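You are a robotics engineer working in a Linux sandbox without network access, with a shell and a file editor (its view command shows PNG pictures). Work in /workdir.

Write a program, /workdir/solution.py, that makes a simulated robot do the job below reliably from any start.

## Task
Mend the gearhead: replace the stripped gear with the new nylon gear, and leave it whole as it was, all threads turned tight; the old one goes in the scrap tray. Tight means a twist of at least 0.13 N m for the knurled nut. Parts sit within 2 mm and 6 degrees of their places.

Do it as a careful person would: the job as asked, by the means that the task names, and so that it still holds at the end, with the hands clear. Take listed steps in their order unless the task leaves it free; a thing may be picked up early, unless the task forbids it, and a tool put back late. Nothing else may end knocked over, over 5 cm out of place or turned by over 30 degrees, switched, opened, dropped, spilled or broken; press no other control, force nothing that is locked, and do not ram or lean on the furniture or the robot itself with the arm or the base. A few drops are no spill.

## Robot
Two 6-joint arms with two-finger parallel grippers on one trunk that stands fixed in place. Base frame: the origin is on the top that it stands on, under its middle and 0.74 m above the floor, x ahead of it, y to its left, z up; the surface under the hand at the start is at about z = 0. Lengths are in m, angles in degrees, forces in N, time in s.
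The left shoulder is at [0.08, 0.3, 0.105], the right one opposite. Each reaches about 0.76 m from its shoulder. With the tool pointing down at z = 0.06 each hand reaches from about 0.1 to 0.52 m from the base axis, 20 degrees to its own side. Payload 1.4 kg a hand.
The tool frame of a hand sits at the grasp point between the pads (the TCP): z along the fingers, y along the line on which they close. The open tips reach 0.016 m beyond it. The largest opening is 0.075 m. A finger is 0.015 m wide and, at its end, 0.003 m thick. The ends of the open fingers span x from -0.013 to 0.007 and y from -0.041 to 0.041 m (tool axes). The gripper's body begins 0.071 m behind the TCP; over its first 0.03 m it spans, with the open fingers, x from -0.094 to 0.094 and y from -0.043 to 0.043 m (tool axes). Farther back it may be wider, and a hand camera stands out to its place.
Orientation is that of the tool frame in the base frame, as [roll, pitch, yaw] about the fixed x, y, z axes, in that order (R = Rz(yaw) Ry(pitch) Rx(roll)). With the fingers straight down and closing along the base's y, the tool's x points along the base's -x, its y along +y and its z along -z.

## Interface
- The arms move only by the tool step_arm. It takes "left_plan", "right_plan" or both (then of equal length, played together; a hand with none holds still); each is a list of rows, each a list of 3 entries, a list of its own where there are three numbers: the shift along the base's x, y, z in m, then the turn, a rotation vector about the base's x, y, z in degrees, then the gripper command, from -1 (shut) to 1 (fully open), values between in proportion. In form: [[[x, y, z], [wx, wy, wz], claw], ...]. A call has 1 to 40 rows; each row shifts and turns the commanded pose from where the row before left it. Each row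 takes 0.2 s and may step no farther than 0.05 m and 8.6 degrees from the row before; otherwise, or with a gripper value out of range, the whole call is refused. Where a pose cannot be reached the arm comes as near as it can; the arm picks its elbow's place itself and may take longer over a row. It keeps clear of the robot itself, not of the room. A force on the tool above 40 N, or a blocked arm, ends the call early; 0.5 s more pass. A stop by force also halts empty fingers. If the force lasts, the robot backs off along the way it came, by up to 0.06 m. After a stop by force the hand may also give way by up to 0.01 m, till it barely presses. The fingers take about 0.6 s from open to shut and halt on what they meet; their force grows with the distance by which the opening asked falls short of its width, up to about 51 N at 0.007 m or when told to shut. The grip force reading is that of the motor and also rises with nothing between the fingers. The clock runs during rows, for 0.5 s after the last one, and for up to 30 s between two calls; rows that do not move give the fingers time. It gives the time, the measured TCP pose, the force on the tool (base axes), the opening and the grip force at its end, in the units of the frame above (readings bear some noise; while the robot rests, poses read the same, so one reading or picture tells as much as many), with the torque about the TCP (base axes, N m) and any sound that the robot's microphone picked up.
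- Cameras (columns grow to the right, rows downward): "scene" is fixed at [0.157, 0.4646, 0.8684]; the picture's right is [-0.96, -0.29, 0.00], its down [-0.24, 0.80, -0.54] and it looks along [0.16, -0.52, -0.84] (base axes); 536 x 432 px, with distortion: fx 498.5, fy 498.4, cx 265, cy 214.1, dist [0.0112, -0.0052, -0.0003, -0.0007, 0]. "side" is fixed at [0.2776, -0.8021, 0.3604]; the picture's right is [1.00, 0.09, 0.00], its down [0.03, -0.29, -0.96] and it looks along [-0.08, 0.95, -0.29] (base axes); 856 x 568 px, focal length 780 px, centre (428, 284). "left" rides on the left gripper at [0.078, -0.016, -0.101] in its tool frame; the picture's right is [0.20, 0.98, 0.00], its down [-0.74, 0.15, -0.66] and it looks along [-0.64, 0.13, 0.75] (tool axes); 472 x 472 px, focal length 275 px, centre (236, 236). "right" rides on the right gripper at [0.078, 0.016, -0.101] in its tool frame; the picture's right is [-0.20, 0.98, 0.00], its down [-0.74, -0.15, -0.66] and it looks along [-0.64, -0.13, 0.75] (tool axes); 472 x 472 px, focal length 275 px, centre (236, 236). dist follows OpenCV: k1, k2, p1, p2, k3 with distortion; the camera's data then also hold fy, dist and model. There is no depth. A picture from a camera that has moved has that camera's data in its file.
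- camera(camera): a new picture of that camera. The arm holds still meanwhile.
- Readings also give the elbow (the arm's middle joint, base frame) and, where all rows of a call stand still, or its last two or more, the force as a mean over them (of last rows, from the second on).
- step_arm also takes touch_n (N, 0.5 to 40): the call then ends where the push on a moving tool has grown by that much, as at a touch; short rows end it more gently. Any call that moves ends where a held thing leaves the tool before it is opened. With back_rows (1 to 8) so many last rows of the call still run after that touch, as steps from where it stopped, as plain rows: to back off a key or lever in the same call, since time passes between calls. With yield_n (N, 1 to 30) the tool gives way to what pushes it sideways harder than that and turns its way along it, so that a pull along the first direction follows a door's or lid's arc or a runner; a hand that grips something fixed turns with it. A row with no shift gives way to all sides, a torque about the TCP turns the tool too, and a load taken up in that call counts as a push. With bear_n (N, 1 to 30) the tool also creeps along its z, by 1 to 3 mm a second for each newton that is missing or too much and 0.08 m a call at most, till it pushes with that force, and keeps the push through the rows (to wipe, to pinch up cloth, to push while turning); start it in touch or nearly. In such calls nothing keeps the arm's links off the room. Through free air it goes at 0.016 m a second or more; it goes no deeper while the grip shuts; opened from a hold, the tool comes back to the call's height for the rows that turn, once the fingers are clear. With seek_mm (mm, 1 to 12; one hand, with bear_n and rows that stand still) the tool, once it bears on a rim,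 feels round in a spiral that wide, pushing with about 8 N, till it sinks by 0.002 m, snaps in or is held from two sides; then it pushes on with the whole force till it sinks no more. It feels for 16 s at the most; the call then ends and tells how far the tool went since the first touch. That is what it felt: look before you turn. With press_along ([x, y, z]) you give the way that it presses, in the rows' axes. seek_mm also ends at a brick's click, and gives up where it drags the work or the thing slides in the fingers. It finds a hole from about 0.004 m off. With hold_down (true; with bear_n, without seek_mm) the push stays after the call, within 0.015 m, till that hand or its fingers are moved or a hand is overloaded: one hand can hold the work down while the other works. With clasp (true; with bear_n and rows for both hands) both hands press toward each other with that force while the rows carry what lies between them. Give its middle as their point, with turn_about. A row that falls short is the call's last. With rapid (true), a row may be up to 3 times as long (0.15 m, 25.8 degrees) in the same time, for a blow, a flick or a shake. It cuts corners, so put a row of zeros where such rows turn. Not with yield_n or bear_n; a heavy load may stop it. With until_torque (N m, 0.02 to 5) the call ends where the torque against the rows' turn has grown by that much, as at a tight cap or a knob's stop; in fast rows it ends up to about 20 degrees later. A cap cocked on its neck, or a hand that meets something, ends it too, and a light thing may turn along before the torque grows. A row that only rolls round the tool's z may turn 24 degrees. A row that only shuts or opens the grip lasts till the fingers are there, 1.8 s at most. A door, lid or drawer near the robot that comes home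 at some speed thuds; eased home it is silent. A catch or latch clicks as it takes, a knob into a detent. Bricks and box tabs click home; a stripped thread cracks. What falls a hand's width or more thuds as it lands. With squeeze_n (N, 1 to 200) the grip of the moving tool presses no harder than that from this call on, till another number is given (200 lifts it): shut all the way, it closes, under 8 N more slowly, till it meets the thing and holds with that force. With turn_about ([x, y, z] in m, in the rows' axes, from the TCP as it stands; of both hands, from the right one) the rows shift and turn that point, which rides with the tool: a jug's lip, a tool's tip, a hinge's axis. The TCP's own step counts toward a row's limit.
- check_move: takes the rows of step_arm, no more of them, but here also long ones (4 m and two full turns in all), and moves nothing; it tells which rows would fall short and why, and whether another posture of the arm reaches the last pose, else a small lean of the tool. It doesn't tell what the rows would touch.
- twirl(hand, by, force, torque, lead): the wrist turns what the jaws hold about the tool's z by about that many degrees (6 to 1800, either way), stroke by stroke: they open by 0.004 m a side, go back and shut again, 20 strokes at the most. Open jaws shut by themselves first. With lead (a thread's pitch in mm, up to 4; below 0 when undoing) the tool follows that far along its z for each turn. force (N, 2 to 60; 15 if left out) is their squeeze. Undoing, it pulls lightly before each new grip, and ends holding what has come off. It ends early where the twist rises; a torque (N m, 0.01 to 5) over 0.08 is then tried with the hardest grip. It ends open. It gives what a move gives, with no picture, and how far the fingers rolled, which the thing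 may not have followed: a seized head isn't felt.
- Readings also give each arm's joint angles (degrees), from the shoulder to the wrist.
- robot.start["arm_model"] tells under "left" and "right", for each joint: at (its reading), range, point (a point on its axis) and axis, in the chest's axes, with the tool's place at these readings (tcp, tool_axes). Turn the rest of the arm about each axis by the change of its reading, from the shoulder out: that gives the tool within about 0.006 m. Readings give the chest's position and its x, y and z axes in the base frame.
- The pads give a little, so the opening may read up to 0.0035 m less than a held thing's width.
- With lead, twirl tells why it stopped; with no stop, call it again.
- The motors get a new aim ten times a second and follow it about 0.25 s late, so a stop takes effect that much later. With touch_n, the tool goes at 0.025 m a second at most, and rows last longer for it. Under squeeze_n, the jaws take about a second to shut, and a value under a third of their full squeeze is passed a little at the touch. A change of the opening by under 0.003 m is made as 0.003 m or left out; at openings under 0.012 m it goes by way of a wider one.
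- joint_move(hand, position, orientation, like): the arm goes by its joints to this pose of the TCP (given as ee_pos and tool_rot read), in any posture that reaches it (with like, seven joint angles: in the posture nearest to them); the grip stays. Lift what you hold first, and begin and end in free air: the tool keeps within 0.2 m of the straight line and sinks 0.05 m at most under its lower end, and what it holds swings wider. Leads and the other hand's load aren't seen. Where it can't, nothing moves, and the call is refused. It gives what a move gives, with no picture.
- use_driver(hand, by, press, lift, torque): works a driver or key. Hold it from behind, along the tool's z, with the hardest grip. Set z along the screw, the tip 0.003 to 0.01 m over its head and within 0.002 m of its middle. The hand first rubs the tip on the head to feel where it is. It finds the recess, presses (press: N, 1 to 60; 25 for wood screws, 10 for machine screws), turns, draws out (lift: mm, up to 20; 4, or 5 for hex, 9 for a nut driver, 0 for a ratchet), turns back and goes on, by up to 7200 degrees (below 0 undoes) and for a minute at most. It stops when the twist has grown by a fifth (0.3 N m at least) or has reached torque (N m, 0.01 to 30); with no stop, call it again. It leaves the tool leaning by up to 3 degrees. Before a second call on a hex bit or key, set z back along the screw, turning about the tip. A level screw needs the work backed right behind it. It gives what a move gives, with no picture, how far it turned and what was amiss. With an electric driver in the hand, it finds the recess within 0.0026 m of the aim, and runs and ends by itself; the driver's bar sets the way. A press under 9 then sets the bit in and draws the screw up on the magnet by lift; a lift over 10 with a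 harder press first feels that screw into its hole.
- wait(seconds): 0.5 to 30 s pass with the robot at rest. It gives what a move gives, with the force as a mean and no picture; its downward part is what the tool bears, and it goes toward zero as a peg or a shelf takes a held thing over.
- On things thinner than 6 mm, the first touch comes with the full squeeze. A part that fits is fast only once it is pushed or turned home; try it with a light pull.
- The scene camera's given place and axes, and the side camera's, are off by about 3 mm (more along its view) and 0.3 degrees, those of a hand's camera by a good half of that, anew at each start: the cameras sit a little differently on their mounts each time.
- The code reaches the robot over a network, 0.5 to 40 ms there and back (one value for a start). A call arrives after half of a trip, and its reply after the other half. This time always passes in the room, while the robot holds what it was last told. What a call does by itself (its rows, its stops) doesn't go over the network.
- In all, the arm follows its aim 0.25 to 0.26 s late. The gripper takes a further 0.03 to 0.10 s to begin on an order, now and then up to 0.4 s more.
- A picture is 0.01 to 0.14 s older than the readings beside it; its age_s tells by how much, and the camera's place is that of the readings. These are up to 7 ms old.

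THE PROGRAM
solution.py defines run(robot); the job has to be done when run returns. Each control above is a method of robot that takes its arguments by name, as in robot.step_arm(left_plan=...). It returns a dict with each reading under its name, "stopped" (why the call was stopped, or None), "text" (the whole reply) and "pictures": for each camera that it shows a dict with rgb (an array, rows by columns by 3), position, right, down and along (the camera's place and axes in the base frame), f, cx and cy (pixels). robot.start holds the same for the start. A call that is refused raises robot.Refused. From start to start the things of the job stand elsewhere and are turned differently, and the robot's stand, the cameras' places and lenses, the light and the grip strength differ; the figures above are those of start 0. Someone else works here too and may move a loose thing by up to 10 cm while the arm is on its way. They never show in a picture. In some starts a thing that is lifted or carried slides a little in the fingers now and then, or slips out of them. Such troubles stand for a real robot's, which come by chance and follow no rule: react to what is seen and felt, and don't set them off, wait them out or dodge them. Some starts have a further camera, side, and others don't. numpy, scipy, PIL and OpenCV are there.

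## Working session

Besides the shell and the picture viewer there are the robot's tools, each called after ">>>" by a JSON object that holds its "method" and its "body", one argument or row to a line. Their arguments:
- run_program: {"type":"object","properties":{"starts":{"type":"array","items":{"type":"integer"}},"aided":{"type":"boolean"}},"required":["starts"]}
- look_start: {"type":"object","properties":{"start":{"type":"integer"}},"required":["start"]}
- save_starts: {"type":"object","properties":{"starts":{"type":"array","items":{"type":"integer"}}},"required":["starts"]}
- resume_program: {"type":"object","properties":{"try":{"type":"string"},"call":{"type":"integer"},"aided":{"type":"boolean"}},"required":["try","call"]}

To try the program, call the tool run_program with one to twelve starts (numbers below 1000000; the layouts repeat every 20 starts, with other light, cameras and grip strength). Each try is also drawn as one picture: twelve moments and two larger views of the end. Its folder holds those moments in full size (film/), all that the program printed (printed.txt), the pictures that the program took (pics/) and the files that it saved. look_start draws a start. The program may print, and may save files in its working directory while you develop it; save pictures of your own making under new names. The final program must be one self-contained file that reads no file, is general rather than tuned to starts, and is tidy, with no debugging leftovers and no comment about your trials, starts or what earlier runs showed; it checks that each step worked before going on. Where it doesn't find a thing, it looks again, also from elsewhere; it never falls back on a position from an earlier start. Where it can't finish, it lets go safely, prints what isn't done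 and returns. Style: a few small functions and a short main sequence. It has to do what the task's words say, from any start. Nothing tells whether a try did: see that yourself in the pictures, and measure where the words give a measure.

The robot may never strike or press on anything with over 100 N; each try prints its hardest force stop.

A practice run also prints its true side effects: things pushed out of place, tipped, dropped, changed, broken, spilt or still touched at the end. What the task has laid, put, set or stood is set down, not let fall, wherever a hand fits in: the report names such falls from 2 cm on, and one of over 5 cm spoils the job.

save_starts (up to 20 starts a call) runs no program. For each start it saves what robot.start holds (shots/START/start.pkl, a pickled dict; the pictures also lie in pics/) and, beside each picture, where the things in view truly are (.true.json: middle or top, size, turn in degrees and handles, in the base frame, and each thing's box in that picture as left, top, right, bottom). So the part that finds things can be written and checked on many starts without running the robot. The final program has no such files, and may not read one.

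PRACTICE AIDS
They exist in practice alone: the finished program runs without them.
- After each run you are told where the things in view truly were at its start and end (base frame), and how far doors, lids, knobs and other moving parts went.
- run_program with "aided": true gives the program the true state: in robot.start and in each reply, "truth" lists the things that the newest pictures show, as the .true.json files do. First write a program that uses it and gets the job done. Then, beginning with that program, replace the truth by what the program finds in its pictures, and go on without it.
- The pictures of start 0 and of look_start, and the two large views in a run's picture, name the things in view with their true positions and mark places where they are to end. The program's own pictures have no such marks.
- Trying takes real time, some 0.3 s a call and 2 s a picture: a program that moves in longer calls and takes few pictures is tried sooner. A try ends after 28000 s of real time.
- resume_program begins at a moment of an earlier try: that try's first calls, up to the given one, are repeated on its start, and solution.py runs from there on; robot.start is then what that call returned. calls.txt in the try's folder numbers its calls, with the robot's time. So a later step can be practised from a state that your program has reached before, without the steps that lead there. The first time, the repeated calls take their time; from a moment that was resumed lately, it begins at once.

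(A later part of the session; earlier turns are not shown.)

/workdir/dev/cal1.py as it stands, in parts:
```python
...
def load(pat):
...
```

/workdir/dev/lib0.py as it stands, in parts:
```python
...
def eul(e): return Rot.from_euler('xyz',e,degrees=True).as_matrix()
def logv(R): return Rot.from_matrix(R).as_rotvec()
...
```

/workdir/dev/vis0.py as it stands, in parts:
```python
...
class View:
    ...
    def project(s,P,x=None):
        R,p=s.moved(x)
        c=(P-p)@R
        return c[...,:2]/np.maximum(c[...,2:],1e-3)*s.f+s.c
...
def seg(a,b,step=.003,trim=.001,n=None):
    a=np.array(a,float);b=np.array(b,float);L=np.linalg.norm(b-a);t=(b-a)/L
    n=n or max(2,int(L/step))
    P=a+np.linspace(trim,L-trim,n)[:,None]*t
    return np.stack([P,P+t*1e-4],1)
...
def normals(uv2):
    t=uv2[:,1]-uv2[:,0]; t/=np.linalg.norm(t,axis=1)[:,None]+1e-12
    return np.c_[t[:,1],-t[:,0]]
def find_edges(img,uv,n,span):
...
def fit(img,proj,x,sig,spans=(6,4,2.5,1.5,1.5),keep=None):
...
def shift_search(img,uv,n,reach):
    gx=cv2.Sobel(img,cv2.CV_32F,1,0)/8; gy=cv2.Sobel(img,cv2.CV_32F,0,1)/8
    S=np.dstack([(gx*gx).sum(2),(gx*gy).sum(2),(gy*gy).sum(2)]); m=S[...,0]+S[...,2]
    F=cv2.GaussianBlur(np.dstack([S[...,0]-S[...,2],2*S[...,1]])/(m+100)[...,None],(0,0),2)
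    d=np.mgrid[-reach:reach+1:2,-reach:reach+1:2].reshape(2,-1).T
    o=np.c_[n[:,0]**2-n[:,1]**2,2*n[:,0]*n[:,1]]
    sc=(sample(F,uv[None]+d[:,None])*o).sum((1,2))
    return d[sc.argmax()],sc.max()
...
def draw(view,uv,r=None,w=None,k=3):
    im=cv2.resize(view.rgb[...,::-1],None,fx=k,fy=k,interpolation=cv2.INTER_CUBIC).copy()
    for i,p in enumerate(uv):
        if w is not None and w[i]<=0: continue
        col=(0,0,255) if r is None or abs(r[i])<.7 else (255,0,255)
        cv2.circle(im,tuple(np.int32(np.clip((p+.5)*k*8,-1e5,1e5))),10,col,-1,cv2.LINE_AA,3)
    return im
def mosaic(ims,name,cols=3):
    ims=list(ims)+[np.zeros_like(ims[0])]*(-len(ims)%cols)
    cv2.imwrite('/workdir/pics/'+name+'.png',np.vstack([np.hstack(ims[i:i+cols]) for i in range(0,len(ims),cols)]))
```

View /workdir/pics/z.png

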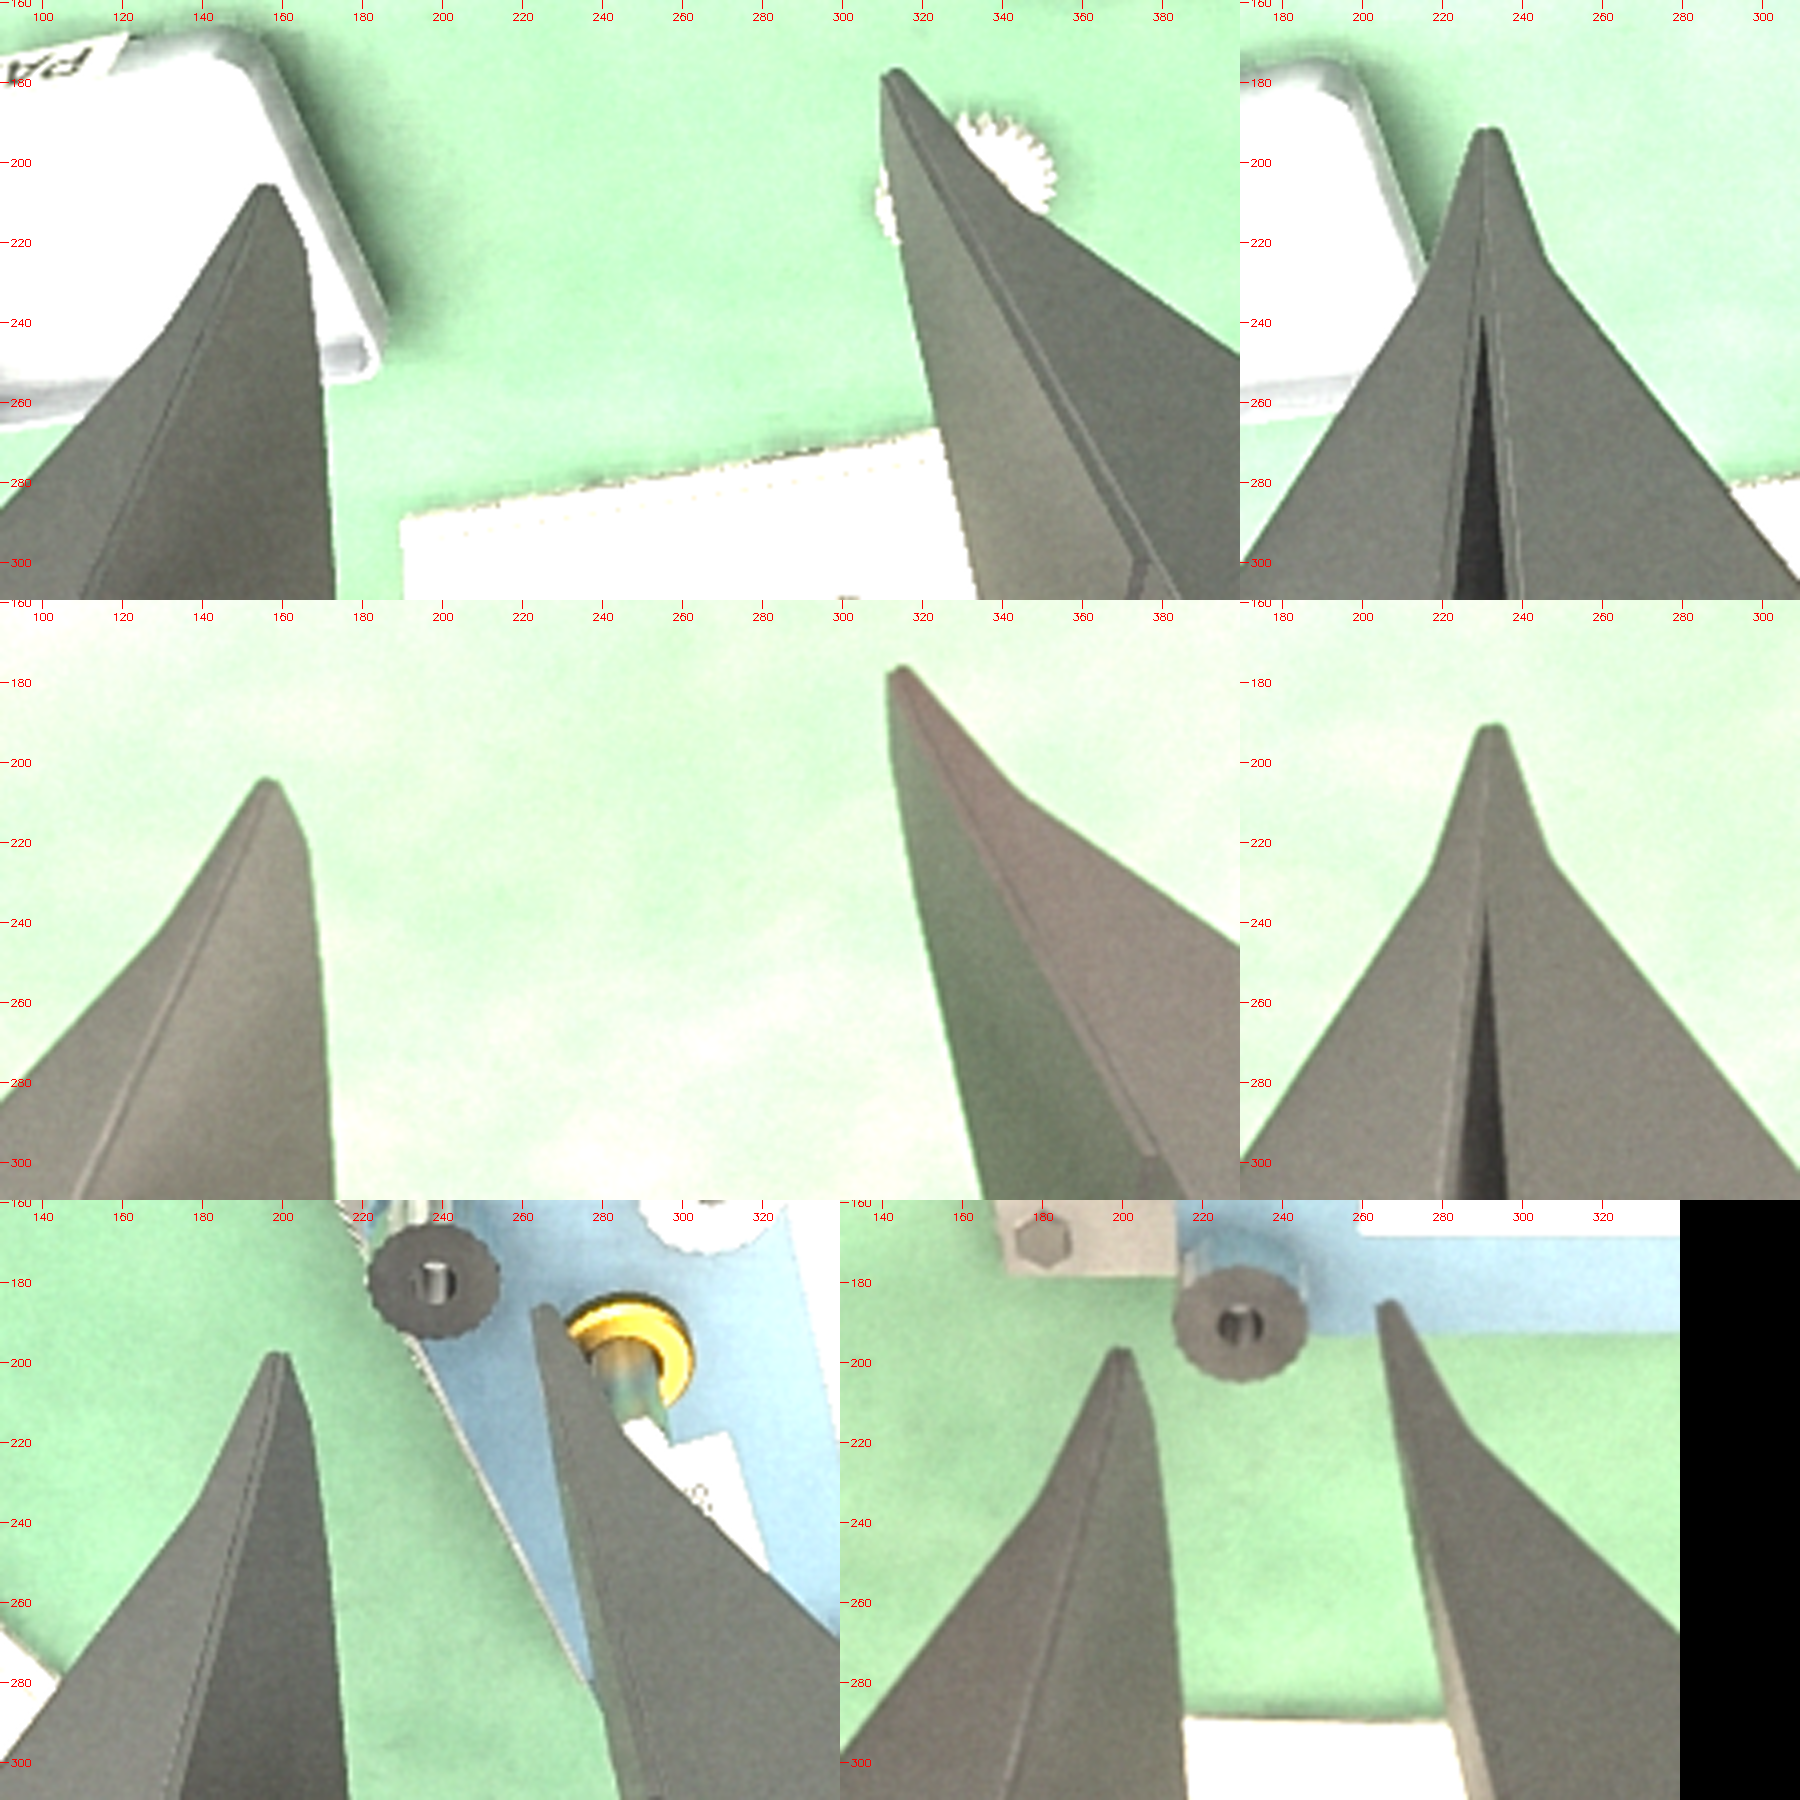

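```bash
cd /workdir/dev; cat > cal2.py <<'E'
from vis0 import *
from scipy.optimize import least_squares
def toolview(pic,read,h):
    v=View(pic); R=eul(read[h+'_tool_rot']); v.p=R.T@(v.p-read[h+'_ee_pos']); v.R=R.T@v.R; return v
sn=pickle.load(open('../runs/004_start16/snap001.pkl','rb')); v=toolview(sn['pic'],sn['read'],'right')
def at(P,s,o): return np.array(P)*[1,s,1]+[0,s*o/2,0]
V=[]
for a,b in (((129.5,243),(345,210)),((154.5,205.5),(314.5,176.5)),((158.5,205.5),(310,178)),((166,221),(310.5,197))):
    r=least_squares(lambda P:np.r_[v.project(at(P,-1,.075))-a,v.project(at(P,1,.075))-b],[0,0,0]); V.append(r.x); print(r.x*1000,r.fun)
def onl(u,a,b):
    a=np.array(a);b=np.array(b);t=(b-a)/np.linalg.norm(b-a); return (u-a)@[t[1],-t[0]]
r=least_squares(lambda P:[onl(v.project(at([*P,-.035],-1,.075)),(129.5,243),(90,286)),onl(v.project(at([*P,-.035],1,.075)),(345,210),(399,248))],[0,0]); A=[*r.x,-.035]
r=least_squares(lambda P:[onl(v.project(at([*P,-.022],-1,.075)),(166,221),(173,309)),onl(v.project(at([*P,-.022],1,.075)),(310.5,197),(333,309))],[0,0]); F=[*r.x,-.022]
V=np.array([A]+V+[F]); print(V*1000)
NS=[14,14,3,8,14]
def outline(V,o):
    k=5 if o>.06 else 3
    return np.concatenate([seg(at(V[i],s,o),at(V[i+1],s,o),trim=.0005 if i==2 else .001,n=NS[i]) for s in(-1,1) for i in range(k)])
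D={}
for s in range(20):
    st=pickle.load(open(f'../shots/{s}/start.pkl','rb'))
    for h in('left','right'): D[s,h]=dict(x=np.zeros(6),vs=[(toolview(st['pictures'][h],st,h),st[h+'_opening'])])
for f in glob.glob('../runs/00[34]*/snap*'):
    sn=pickle.load(open(f,'rb'));h=sn['hand']
    if sn['cam']==h and (sn['tag'] in('mat','shut') or sn['read'][h+'_opening']<.05):
        D[int(f.split('start')[1].split('/')[0]),h]['vs'].append((toolview(sn['pic'],sn['read'],h),sn['read'][h+'_opening']))
for k,d in D.items():
    v,o=d['vs'][0]; u=v.project(outline(V,o)); sh,_=shift_search(v.img,u[:,0],normals(u),10)
    d['x'][:3]=-v.R[:,:2]@sh/v.f*.13
    d['x'][:3]=fit(v.img,lambda x:v.project(outline(V,o),np.r_[x,0,0,0]),d['x'][:3],[.004]*3,(6,4,3,2,1.5))[0]
    for w,_ in d['vs']: w.p=v.p;w.R=v.R
keys=list(D); N=18+6*len(keys)
for it in range(10):
    H=np.zeros((N,N)); b=np.zeros(N); H[:18,:18]=np.eye(18)/.002**2; rs=[]
    for j,k in enumerate(keys):
        d=D[k]; ix=np.r_[0:18,18+6*j:24+6*j]; pr=1/np.array([.002]*3+[.003]*3)**2*.1
        H[ix[18:],ix[18:]]+=pr; b[ix[18:]]-=pr*d['x']
        for v,o in d['vs']:
            u=v.project(outline(V,o),d['x']); n=normals(u); off,w=find_edges(v.img,u[:,0],n,2)
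            J=[v.project(outline(V+1e-6*e.reshape(6,3),o)[:,0],d['x']) for e in np.eye(18)]+[v.project(outline(V,o)[:,0],d['x']+1e-6*e) for e in np.eye(6)]
            J=((np.array(J)-u[:,0])*n).sum(2).T/1e-6; W=w/(1+(off/.5)**2)**2
            H[np.ix_(ix,ix)]+=J.T@(J*W[:,None]); b[ix]+=J.T@(W*off); rs.append(np.median(np.abs(off)))
    dx=np.linalg.solve(H,b); V+=dx[:18].reshape(6,3)
    for j,k in enumerate(keys): D[k]['x']+=dx[18+6*j:24+6*j]
print(V*1000,np.round(np.percentile(rs,[50,90,100]),2))
X=np.array([D[k]['x'] for k in keys]); Pg=np.array([D[k]['vs'][0][0].p for k in keys]); Pg[::2,1]*=-1; X[::2,1]*=-1
print('mean',X.mean(0)*1000,'std',X.std(0)*1000); print('given',Pg.mean(0),Pg.std(0)); print([np.polyfit(Pg[:,i],X[:,i],1)[0] for i in range(3)])
print((X[:,:3]*1000).round(1).tolist())
print('y by hand',X[::2,1].mean(),X[1::2,1].mean())
pickle.dump((V,{k:D[k]['x'] for k in keys}),open('fing.pkl','wb'))
E
python3 cal2.py
```

```text
[  8.8022   6.7061 -14.3571] [ 0.1302  0.8112 -0.1169 -0.7288]
[10.5531  0.5079  9.8426] [-0.0411 -0.2305  0.038   0.2128]
[10.3639 -1.5324  9.5424] [-0.0472 -0.265   0.0437  0.2457]
[ 0.5939 -1.68    9.2433] [ 0.037   0.2191 -0.0345 -0.2039]
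[[ 10.2378  13.7973 -35.    ]
 [  8.8022   6.7061 -14.3571]
 [ 10.5531   0.5079   9.8426]
 [ 10.3639  -1.5324   9.5424]
 [  0.5939  -1.68     9.2433]
 [-26.4381  -0.9206 -22.    ]]
[[  8.3564  14.8709 -34.653 ]
 [  8.1609   6.2997 -13.6905]
 [  8.0118   1.5673  13.1679]
 [  7.2651  -0.9415  13.1079]
 [ -3.9717  -1.0875  12.346 ]
 [-30.803   -0.0525 -18.1414]] [0.07 1.12 1.56]
mean [ 0.0482 -0.5785 -0.0252 -0.0751  0.0063 -0.1182] std [1.5001 1.1662 1.5986 2.058  1.6195 2.5989]
given [ 0.0777  0.0161 -0.1002] [0.0003 0.0003 0.0002]
[np.float64(-0.11181657603919505), np.float64(-1.5871344639275298), np.float64(-0.12362351177501127)]
[[1.8, -0.0, -3.9], [-1.0, -1.6, 1.7], [0.2, 1.7, -0.4], [-0.5, -1.1, 1.2], [2.0, -0.1, -0.4], [0.6, -1.3, 2.0], [-0.1, -2.0, -2.6], [-2.7, -2.6, 1.6], [-1.9, -0.4, 2.4], [1.6, -2.3, -0.5], [1.3, -0.7, -0.4], [-0.4, -0.4, 0.9], [1.4, 1.7, 1.7], [1.3, -0.3, -0.7], [1.2, -1.4, -1.1], [-2.8, -2.5, 1.9], [-2.3, -0.9, 2.7], [2.0, 0.3, -1.5], [-0.0, -1.7, -2.2], [-0.2, -1.8, -1.4], [1.0, 0.2, -0.2], [-0.9, -1.9, -0.3], [-0.4, -0.5, -0.4], [2.0, -2.4, -3.3], [-1.3, 0.5, -0.4], [1.3, -0.4, -0.6], [1.2, 1.1, 1.3], [1.1, 1.8, -2.4], [-0.0, 0.3, 0.1], [-0.1, -0.7, 0.1], [-1.2, -0.1, 1.4], [-1.4, -1.3, -0.7], [-2.6, -1.2, 1.2], [-0.5, -0.9, 0.9], [0.1, -1.3, 1.4], [4.0, 1.5, -1.8], [1.4, -0.2, -0.1], [-0.9, -1.1, -0.3], [-1.2, 0.3, 2.8], [-1.3, 0.5, -0.7]]
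y by hand -0.0002288945594290312 -0.0009281041133819993
```

```bash
cd /workdir/dev; cat >> cal2.py <<'E'
ims=[]
for k in keys:
    d=D[k]
    for v,o in d['vs']:
        u=v.project(outline(V,o),d['x']); n=normals(u); off,w=find_edges(v.img,u[:,0],n,2)
        if np.median(np.abs(off))>.2:
            m=len(off)//2
            print(k,o,np.median(np.abs(off)).round(2),np.median(off[:28]).round(2),np.median(off[m:m+28]).round(2))
            ims.append(draw(v,u[:,0],off,None,2)[300:640,150:790])
mosaic(ims[:15],'m',3)
E
python3 cal2.py | tail -n +19
```

```text
[np.float64(-0.11181657603919505), np.float64(-1.5871344639275298), np.float64(-0.12362351177501127)]
[[1.8, -0.0, -3.9], [-1.0, -1.6, 1.7], [0.2, 1.7, -0.4], [-0.5, -1.1, 1.2], [2.0, -0.1, -0.4], [0.6, -1.3, 2.0], [-0.1, -2.0, -2.6], [-2.7, -2.6, 1.6], [-1.9, -0.4, 2.4], [1.6, -2.3, -0.5], [1.3, -0.7, -0.4], [-0.4, -0.4, 0.9], [1.4, 1.7, 1.7], [1.3, -0.3, -0.7], [1.2, -1.4, -1.1], [-2.8, -2.5, 1.9], [-2.3, -0.9, 2.7], [2.0, 0.3, -1.5], [-0.0, -1.7, -2.2], [-0.2, -1.8, -1.4], [1.0, 0.2, -0.2], [-0.9, -1.9, -0.3], [-0.4, -0.5, -0.4], [2.0, -2.4, -3.3], [-1.3, 0.5, -0.4], [1.3, -0.4, -0.6], [1.2, 1.1, 1.3], [1.1, 1.8, -2.4], [-0.0, 0.3, 0.1], [-0.1, -0.7, 0.1], [-1.2, -0.1, 1.4], [-1.4, -1.3, -0.7], [-2.6, -1.2, 1.2], [-0.5, -0.9, 0.9], [0.1, -1.3, 1.4], [4.0, 1.5, -1.8], [1.4, -0.2, -0.1], [-0.9, -1.1, -0.3], [-1.2, 0.3, 2.8], [-1.3, 0.5, -0.7]]
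y by hand -0.0002288945594290312 -0.0009281041133819993
(1, 'left') 0.0302 1.03 1.24 -0.99
(1, 'right') 0.0294 1.29 1.28 -1.43
(3, 'right') 0.0296 1.18 1.15 -1.43
(4, 'left') 0.0303 1.14 1.35 -1.08
(4, 'right') 0.0296 1.21 1.16 -1.35
(6, 'right') 0.0296 1.16 1.1 -1.32
(7, 'right') 0.037 0.94 0.96 -0.64
(7, 'right') 0.0189 1.57 1.61 -1.39
(13, 'right') 0.0306 1.12 1.07 -1.35
(16, 'left') 0.0301 1.17 1.33 -1.11
(16, 'right') 0.0301 1.12 1.1 -1.36
```

View /workdir/pics/m.png

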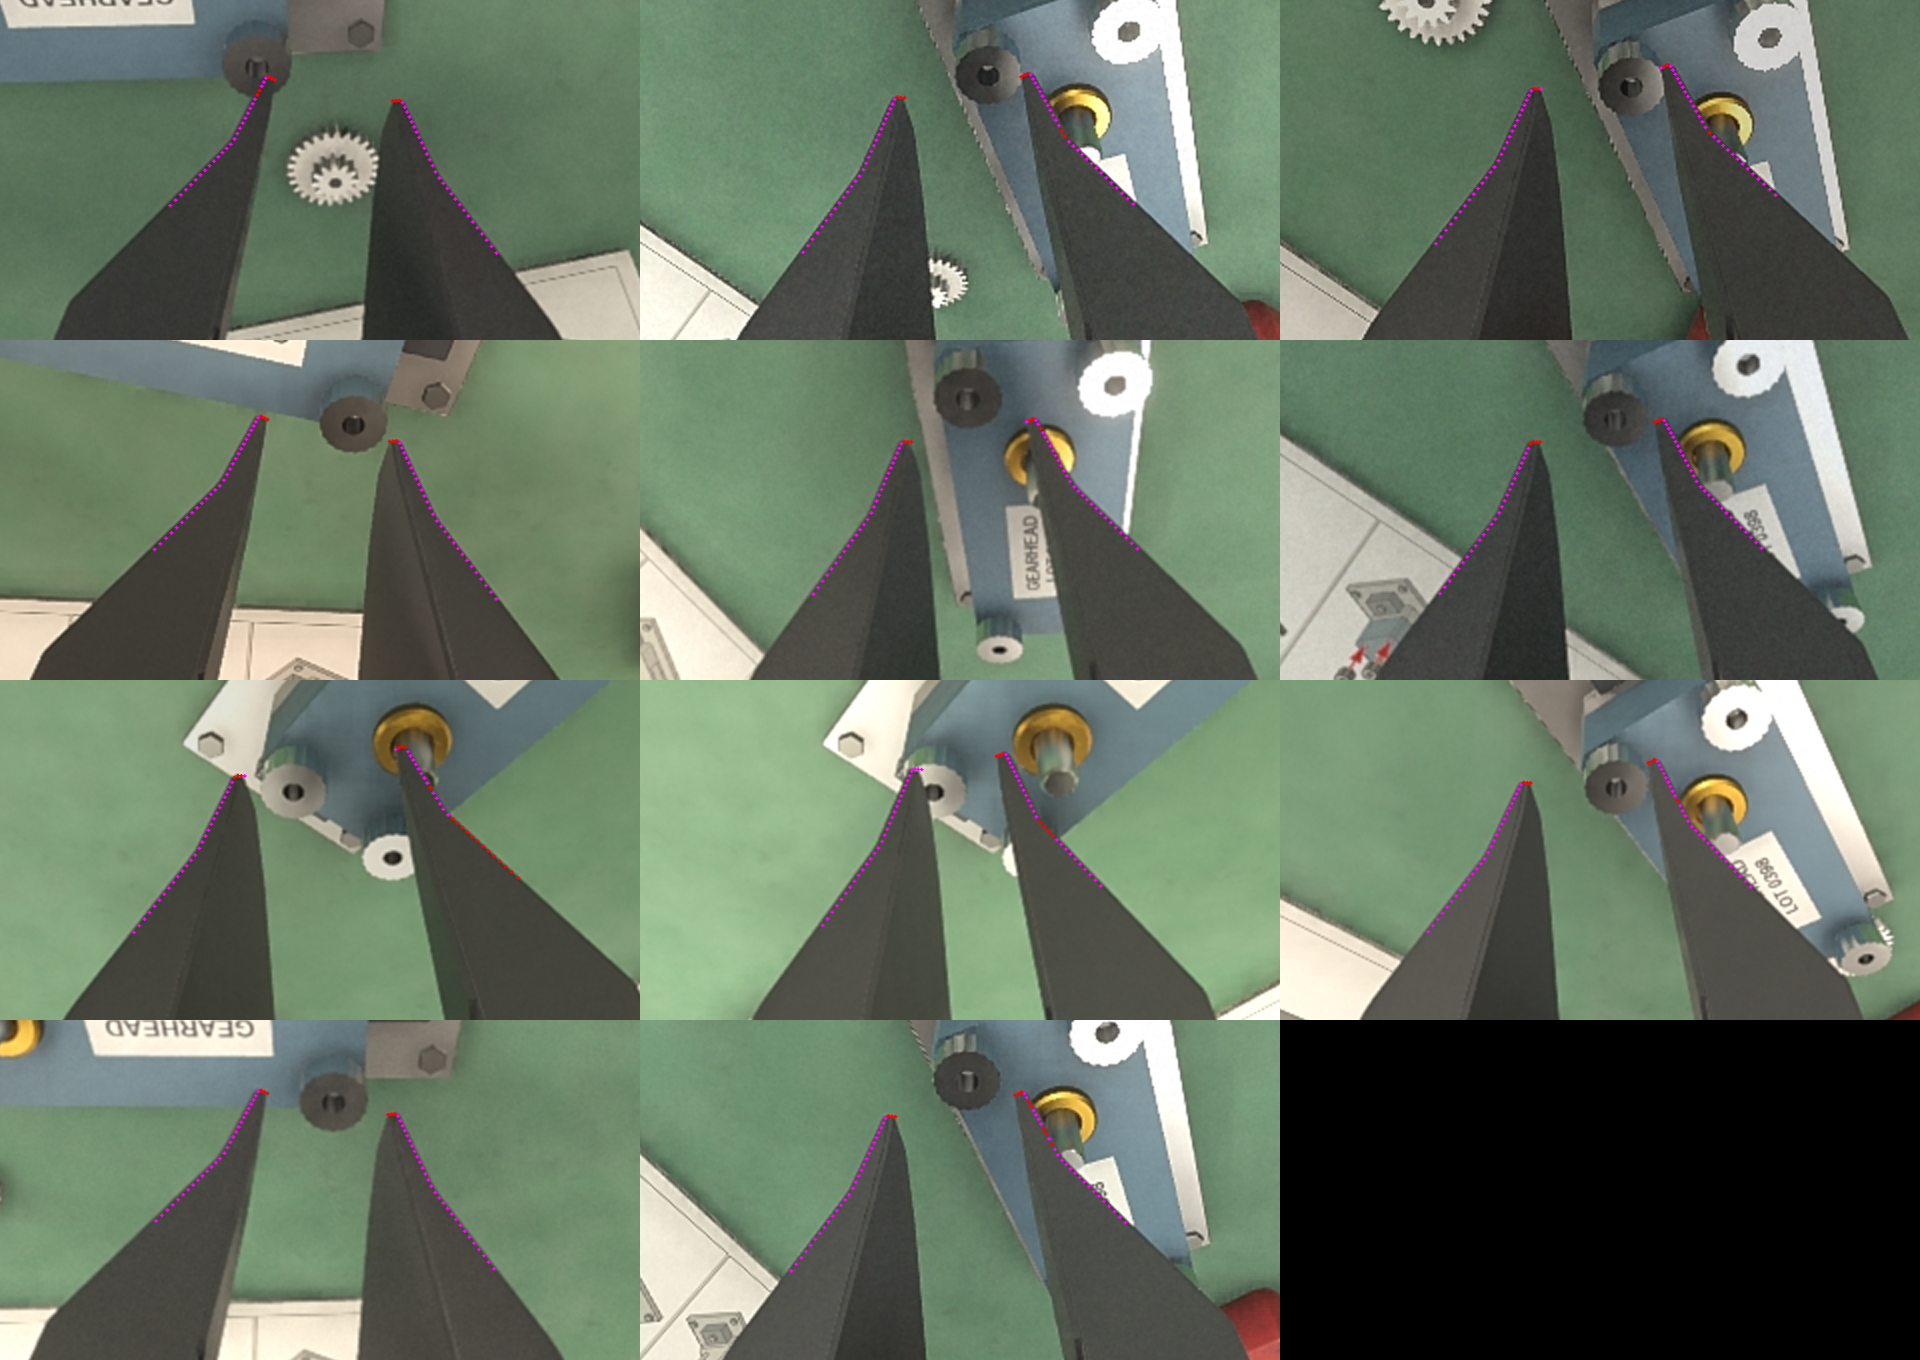

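```bash
cd /workdir/dev; sed -i "s/(sn\['tag'\] in('mat','shut') or sn\['read'\]\[h+'_opening'\]<.05)/(sn['tag']=='mat' or .005<sn['read'][h+'_opening']<.05)/; s/range(10):/range(16):/; s/np.eye(18)\/.002\*\*2/np.eye(18)\/.003**2/; s/^mosaic(ims.*//" cal2.py; sed -i "s/pr=1\/np.array(\[.002\]\*3+\[.003\]\*3)\*\*2\*.1/pr=1\/np.array([.002]*3+[.003]*3)**2*.3/" cal2.py;  python3 cal2.py | tail -n +11
cat > cal3.py <<'E'
from cal1 import *
from scipy.optimize import least_squares
S=pickle.load(open('S1.pkl','rb')); V,MX=pickle.load(open('fing.pkl','rb'))
grp={}
for sn in S:
    m=sn['w']>0
    if (np.abs(sn['r'][m])<.7).mean()<.88: continue
    h=sn['hand'];st=pickle.load(open(f"../shots/{sn['s']}/start.pkl",'rb'))
    v0=View(st['pictures'][h]);R=eul(st[h+'_tool_rot']);x=MX[sn['s'],h]
    mp=R.T@(v0.p-st[h+'_ee_pos'])+x[:3]; mR=rv(x[3:])@R.T@v0.R
    v=sn['v'];Rt=v.R@mR.T;pt=v.p-Rt@mp
    p=np.array(sn['read'][h+'_ee_pos']);R=eul(sn['read'][h+'_tool_rot'])
    q=np.radians(sn['read'][h+'_joint angles'])[[0,1,3,4,5,6]]; k=sn['kin']; q,_=k.ik(p,R,q); qt,ok=k.ik(pt,Rt,q)
    grp.setdefault((sn['s'],h),[]).append((k,q,pt,Rt,p,R))
    print(sn['s'],h[0],((pt-p)*1000).round(1),np.degrees(logv(Rt@R.T)).round(2),'tool',(R.T@(pt-p)*1000).round(1),'dq',np.degrees(qt-q).round(2),'q',np.degrees(q).round(0))
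pickle.dump(grp,open('grp.pkl','wb'))
E
python3 cal3.py
```

```text
[[  6.3074  16.9245 -34.0143]
 [  6.1421   7.5427 -11.1603]
 [  6.087    2.636   16.2798]
 [  5.181    0.1154  16.3986]
 [ -6.3435  -0.073   15.442 ]
 [-33.6018   0.965  -15.6788]] [0.07 0.09 0.11]
mean [ 0.0006  0.025  -0.0002  0.0135 -0.     -0.0772] std [1.5272 1.2136 1.645  1.4177 1.2207 1.5798]
given [ 0.0777  0.0161 -0.1002] [0.0003 0.0003 0.0002]
[np.float64(-0.10124077370696166), np.float64(-1.5205028279659676), np.float64(0.028014870999285336)]
[[1.8, 0.4, -4.0], [-1.0, -0.9, 1.8], [0.2, 2.4, -0.3], [-0.6, -0.6, 1.2], [2.0, 0.4, -0.4], [0.6, -0.9, 2.0], [-0.2, -1.3, -2.6], [-2.9, -1.8, 1.6], [-1.9, 0.3, 2.5], [1.5, -1.8, -0.6], [1.2, -0.2, -0.5], [-0.4, 0.1, 0.9], [1.2, 2.8, 1.7], [1.3, 0.5, -0.7], [1.2, -0.9, -1.0], [-2.7, -1.4, 2.3], [-2.3, -0.3, 2.9], [2.0, 0.8, -1.5], [-0.1, -1.2, -2.3], [-0.3, -1.4, -1.4], [0.9, 0.8, -0.3], [-1.0, -1.4, -0.3], [-0.4, -0.0, -0.4], [2.1, -1.9, -3.4], [-1.4, 1.1, -0.4], [1.2, 0.1, -0.6], [1.1, 1.9, 1.3], [1.1, 2.8, -2.3], [-0.1, 1.0, 0.1], [-0.1, -0.3, 0.1], [-1.2, 0.4, 1.4], [-1.5, -0.7, -0.7], [-2.7, -0.5, 1.2], [-0.6, 0.0, 1.0], [0.1, -0.9, 1.5], [4.2, 2.1, -1.7], [1.4, 0.4, -0.0], [-0.9, -0.7, -0.3], [-1.3, 0.9, 2.9], [-1.3, 0.9, -0.7]]
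y by hand 0.0003712541395375743 -0.0003213015021101054
7 r [ 1.1 -2.3 -0.1] [-0.11  0.39  0.03] tool [-0.3 -2.5  0.1] dq [-0.5   0.35 -0.31  0.36 -0.08 -0.53] q [27.  9. 93. 77. 90.  8.]
7 r [ 1.4 -2.6 -0.9] [-0.5   0.39  0.09] tool [ 0.  -2.9  0.9] dq [-0.39  0.47 -0.32  0.46  0.15 -0.48] q [39. 18. 82. 80. 90.  9.]
7 r [ 0.4 -1.4 -0.2] [-0.33  0.56  0.47] tool [-0.3 -1.4  0.2] dq [-0.18  0.58 -0.67  0.75 -0.06 -0.65] q [36. 23. 75. 82. 90. 36.]
7 r [ 0.  -2.9 -0.7] [-0.48  0.82  0.36] tool [-0.  -2.9  0.8] dq [-0.36  0.58 -0.49  0.86 -0.08 -0.73] q [36. 23. 83. 75. 90. 36.]
7 r [ 1.2 -3.8 -1.2] [-0.7   0.92 -0.07] tool [ 1.8 -3.5  1.2] dq [-0.58  0.79 -0.68  1.04 -0.06 -0.5 ] q [41. 25. 79. 75. 90. -4.]
7 r [ 1.1 -3.7 -1.3] [-0.75  0.79 -0.02] tool [ 3.6 -1.2  1.3] dq [-0.54  0.67 -0.49  0.92 -0.02 -0.52] q [ 45.  23.  84.  74.  90. -44.]
7 r [ 0.  -2.2 -1.3] [-0.62  0.95  0.32] tool [ 2.2 -0.   1.3] dq [-0.32  0.72 -0.5   0.91 -0.14 -0.65] q [ 41.  16.  92.  72.  90. -49.]
7 r [ 1.4 -2.9 -2. ] [-0.8   0.48  0.11] tool [3.1 0.8 2. ] dq [-0.41  0.57 -0.21  0.57  0.12 -0.53] q [ 52.  16.  91.  72.  90. -77.]
7 r [ 1.2 -2.6 -0.8] [-0.35  0.57  0.21] tool [ 0.3 -2.8  0.8] dq [-0.46  0.52 -0.37  0.52 -0.05 -0.68] q [36. 16. 92. 72. 90.  6.]
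7 r [-0.4 -1.9 -0.6] [-0.17  0.7   0.54] tool [-0.9 -1.7  0.6] dq [-0.33  0.47 -0.33  0.55 -0.18 -0.87] q [ 29.   9. 100.  71.  90.  69.]
7 r [-0.4 -2.  -0.5] [-0.25  0.79  0.34] tool [-0.9 -1.8  0.5] dq [-0.35  0.52 -0.4   0.69 -0.16 -0.69] q [ 29.   9. 100.  71.  90.  69.]
7 r [-0.5 -1.9 -0.5] [-0.27  0.78  0.46] tool [-0.8 -1.7  0.5] dq [-0.3   0.54 -0.44  0.72 -0.13 -0.76] q [ 29.   9. 100.  71.  90.  69.]
7 r [-0.5 -1.9 -0.5] [-0.28  0.76  0.43] tool [-0.8 -1.8  0.5] dq [-0.29  0.51 -0.42  0.7  -0.12 -0.72] q [ 29.   9. 100.  71.  90.  69.]
1 r [ 2.5 -2.8  1.1] [-1.9  -0.57  1.63] tool [-0.3 -3.8 -1.1] dq [ 0.54  0.68 -0.88  0.89  1.85 -1.1 ] q [37.  7. 96. 76. 90.  0.]
1 r [ 0.5 -2.7 -0.1] [-2.13 -0.65  2.2 ] tool [-0.7 -2.7  0.1] dq [ 1.02  0.54 -0.66  0.76  2.14 -1.16] q [ 34.   3. 108.  70.  90.  38.]
1 r [ 3.3 -2.6  1.6] [-1.73 -0.71  1.74] tool [ 2.  -3.7 -1.6] dq [ 0.37  0.5  -0.64  0.71  1.78 -1.36] q [ 40.   9. 100.  70.  90. -39.]
1 r [ 5.  -1.   0.4] [-1.45 -1.06  1.69] tool [ 1.  -5.  -0.4] dq [ 0.25  0.76 -0.76  0.47  1.74 -1.44] q [ 52.  14.  92.  74.  90. -38.]
1 r [ 4.4 -2.2 -0.5] [-1.71 -1.2   1.91] tool [-1.  -4.8  0.5] dq [ 0.37  0.82 -0.95  0.73  2.   -1.53] q [52. 25. 78. 77. 90.  0.]
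1 l [ 9.3 17.  -0.4] [ 4.16  2.2  -1.36] tool [ 9.  17.2 -0.2] dq [-1.96  3.39 -4.84  6.12  0.44 -3.32] q [57. 37. 55. 84. 90.  0.]
1 l [11.3 19.1 -0.4] [ 4.59  2.14 -1.18] tool [21.3  6.3  0.5] dq [-2.44  2.22 -2.43  5.26  0.42 -3.6 ] q [ 64.  31.  71.  79.  90. -40.]
1 l [ 5.6 16.4  0.4] [ 3.96  3.03 -1.63] tool [-2.9 17.1 -0.3] dq [-1.72  3.66 -5.22  6.53  0.45 -3.33] q [50. 36. 63. 81. 90. 41.]
13 r [ 0.8 -6.7  0.4] [-1.98  3.01 -1.76] tool [ 2.4 -6.3 -0.5] dq [-1.35  2.73 -2.24  3.08  0.39  0.42] q [ 28.   1. 103.  76.  90.   0.]
13 r [ 0.7 -5.7 -0.4] [-1.7   3.5  -1.64] tool [-2.1 -5.3  0.4] dq [-1.34  3.13 -2.26  3.02  0.22  0.31] q [ 23.  -4. 114.  70.  90.  38.]
13 r [  3.2 -12.8  -0.5] [-3.05  2.37 -2.04] tool [12.8 -3.3  0.5] dq [-2.14  2.3  -1.82  3.34  0.52 -0.09] q [ 46.   6. 102.  72.  90. -44.]
16 r [0.3 2.2 0.1] [-0.37 -2.19 -0.55] tool [-1.6  1.6 -0.1] dq [ 1.12 -1.02  0.88 -1.34  1.66  1.64] q [37.  7. 97. 76. 90.  0.]
16 r [-0.3  2.   0.1] [-0.66 -2.16 -0.05] tool [ 0.5  2.  -0.1] dq [ 1.42 -1.13  0.78 -1.05  1.78  1.46] q [ 34.   2. 108.  70.  90.  38.]
16 r [-0.3  1.7  1.7] [-0.31 -2.09 -0.57] tool [-1.6  0.7 -1.7] dq [ 1.08 -1.04  0.82 -1.15  1.62  1.62] q [ 40.   9. 100.  70.  90. -39.]
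16 r [-1.4  4.4  1.3] [ 0.01 -2.3  -0.15] tool [-4.4  1.4 -1.2] dq [ 1.54 -0.74  0.67 -1.33  1.84  1.66] q [ 51.  14.  93.  73.  90. -39.]
16 r [-1.4  4.8 -0.1] [-0.05 -2.38 -0.05] tool [-2.9  4.1  0.1] dq [ 1.43 -0.71  0.83 -1.51  1.94  1.45] q [52. 25. 78. 76. 90. -0.]
16 l [-0.6 -3.9 -2.5] [-1.08  0.11 -1.52] tool [-2.9 -2.7  2.5] dq [ 0.24 -0.3   0.93 -1.46 -0.7  -1.27] q [57. 36. 56. 87. 90.  0.]
16 l [-2.8 -2.5 -2.1] [-0.71  0.18 -2.  ] tool [ 2.3 -2.9  2.1] dq [ 0.43 -0.23  0.86 -1.05 -0.59 -1.57] q [50. 36. 63. 81. 90. 41.]
3 r [ 4.8 -7.7  0.4] [-2.07  2.15  3.74] tool [ 0.3 -9.1 -0.4] dq [-1.03  2.58 -1.81  2.16  0.66 -4.75] q [ 34.  -7. 111.  76.  90.   1.]
3 r [ 2.  -7.1 -0.4] [-1.81  2.18  4.24] tool [-2.8 -6.8  0.4] dq [-0.68  2.67 -1.59  1.68  0.68 -4.9 ] q [ 30. -13. 121.  72.  90.  36.]
3 r [ 8.9 -8.3  0.1] [-3.19  1.17  3.85] tool [ 8.3 -8.9 -0.1] dq [-1.41  2.28 -1.69  2.6   1.12 -5.23] q [ 53.  -1. 110.  71.  90. -36.]
3 r [  8.7 -10.9  -0. ] [-3.36  1.24  3.91] tool [  3.8 -13.4  -0. ] dq [-1.31  2.34 -2.09  3.15  1.15 -5.19] q [54. 10. 99. 71. 90. -0.]
4 r [-1.4  6.2 -1.7] [ 1.08 -1.48  1.61] tool [-3.9  5.   1.7] dq [ 1.14 -0.85  1.32 -2.23  0.49 -0.48] q [51. 24. 76. 80. 90.  0.]
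4 r [-3.6  5.1 -1.5] [ 0.78 -1.7   2.05] tool [2.7 5.6 1.5] dq [ 1.52 -1.03  1.41 -2.08  0.78 -0.53] q [49. 19. 88. 73. 90. 40.]
4 r [-2.6  7.2 -1.3] [ 1.07 -1.55  1.77] tool [-7.3  2.2  1.3] dq [ 1.38 -0.97  1.54 -2.35  0.61 -0.4 ] q [ 53.  25.  81.  75.  90. -40.]
4 r [-1.8  7.6 -2.6] [ 1.13 -1.19  1.82] tool [-7.6  1.8  2.6] dq [ 1.07 -0.49  1.2  -2.28  0.47 -0.76] q [ 60.  34.  63.  83.  90. -30.]
4 l [-3.2 -8.2 -0.2] [-1.94 -1.73  0.15] tool [-3.7 -8.   0.2] dq [ 1.27 -1.61  1.72 -2.7  -0.02  1.42] q [46. 16. 86. 78. 90.  0.]
4 l [-3.4 -7.8  0.6] [-1.7  -1.86 -0.33] tool [ 3.5 -7.8 -0.6] dq [ 1.32 -1.83  1.97 -2.67 -0.11  0.99] q [39. 18. 90. 73. 90. 40.]
4 l [-4.4 -8.3 -2.3] [-1.9  -1.14  0.06] tool [-4.6 -8.2  2.3] dq [ 1.06 -1.46  2.6  -3.36 -0.01  1.12] q [58. 39. 57. 84. 90. -0.]
6 r [ 1.5 -1.8  1.4] [-1.52 -1.14 -0.78] tool [-0.2 -2.4 -1.4] dq [ 0.62 -0.01 -0.31  0.28  1.91  1.4 ] q [ 34.  -8. 112.  75.  90.   0.]
6 r [ 1.9 -2.3  0.4] [-1.83 -1.12 -0.44] tool [-2.1 -2.1 -0.4] dq [ 0.83  0.   -0.29  0.27  2.15  1.27] q [ 30. -13. 122.  71.  90.  36.]
6 r [ 2.5 -0.8  1.9] [-1.3  -1.68 -0.78] tool [ 0.8 -2.5 -1.9] dq [ 0.67  0.32 -0.48  0.25  2.13  1.45] q [ 53.  -1. 109.  72.  90. -37.]
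6 r [ 2.8 -0.8  0.9] [-1.3  -1.75 -0.8 ] tool [-1.  -2.8 -0.9] dq [ 0.54  0.25 -0.46  0.28  2.19  1.33] q [54. 10. 99. 72. 90. -0.]
```

```bash
cd /workdir/dev; cat > cal4.py <<'E'
from vis0 import *
from scipy.optimize import least_squares
grp=pickle.load(open('grp.pkl','rb'))
sig=np.r_[[.03]*6,[.015]*3,[.03]*3,[.005]*3,[.03]*3]
def pred(k,q,x):
    p,R=k.fk(q+x[:6]); p=p+R@x[12:15]; R=R@rv(x[15:18])
    b=k.pt[0]; return rv(x[9:12])@(p-b)+b+x[6:9], rv(x[9:12])@R
for name,use in (('dq',[0]),('dq+bt',[0,1]),('dq+bt+br',[0,1,2]),('dq+tt',[0,3]),('dq+bt+tt',[0,1,3]),('bt+br+tt+tr',[1,2,3,4]),('all',[0,1,2,3,4])):
    m=np.concatenate([[i in use]*n for i,n in enumerate((6,3,3,3,3))]); allr=[]
    for key,L in grp.items():
        if len(L)<4: continue
        def res(y):
            x=np.zeros(18);x[m]=y*sig[m]; r=[]
            for k,q,pt,Rt,_,_ in L:
                p,R=pred(k,q,x); r+=[(pt-p)/.0003,logv(Rt@R.T)/.002]
            return np.concatenate(r+[y])
        r=least_squares(res,np.zeros(m.sum())); e=r.fun[:6*len(L)].reshape(-1,6)*([.3]*3+[.115]*3); allr.append(e)
        x=np.zeros(18);x[m]=r.x*sig[m]
        if name in('dq+bt',): print('   ',key,np.degrees(x[:6]).round(2),(x[6:9]*1000).round(1),np.sqrt((e**2).mean(0)).round(2))
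    print(name,np.sqrt((np.concatenate(allr)**2).mean(0)).round(2))
E
python3 cal4.py
```

```text
dq [0.71 0.95 0.71 0.17 0.14 0.2 ]
    (7, 'right') [-0.17  0.17  1.   -0.33 -0.1  -0.42] [ 2.4 -0.   4. ] [0.44 0.55 0.42 0.14 0.19 0.2 ]
    (1, 'right') [-0.49  0.54 -0.08  0.12  1.89 -2.3 ] [-3.3  4.5  2.3] [0.27 0.5  0.44 0.15 0.08 0.2 ]
    (16, 'right') [ 0.33  0.5   0.5  -2.43  1.74  0.58] [-8.4 -0.2  6.1] [0.24 0.42 0.19 0.09 0.08 0.24]
    (3, 'right') [ 0.33 -0.2   1.58  1.72  0.8  -3.57] [14.1  3.5  3.6] [0.18 0.48 0.24 0.32 0.11 0.18]
    (4, 'right') [-1.    1.02 -0.31 -2.43  0.51 -2.81] [-16.9   3.    4.4] [0.46 0.36 0.21 0.09 0.12 0.15]
    (6, 'right') [ 0.04  0.18 -0.18  0.    2.08  0.74] [-2.   1.9  1. ] [0.13 0.18 0.15 0.11 0.05 0.15]
dq+bt [0.35 0.47 0.33 0.16 0.14 0.19]
dq+bt+br [0.37 0.4  0.19 0.1  0.13 0.19]
dq+tt [0.56 0.58 0.71 0.17 0.14 0.19]
dq+bt+tt [0.33 0.37 0.3  0.16 0.14 0.19]
bt+br+tt+tr [0.47 0.66 0.75 0.18 0.21 0.2 ]
all [0.33 0.33 0.2  0.07 0.12 0.19]
```

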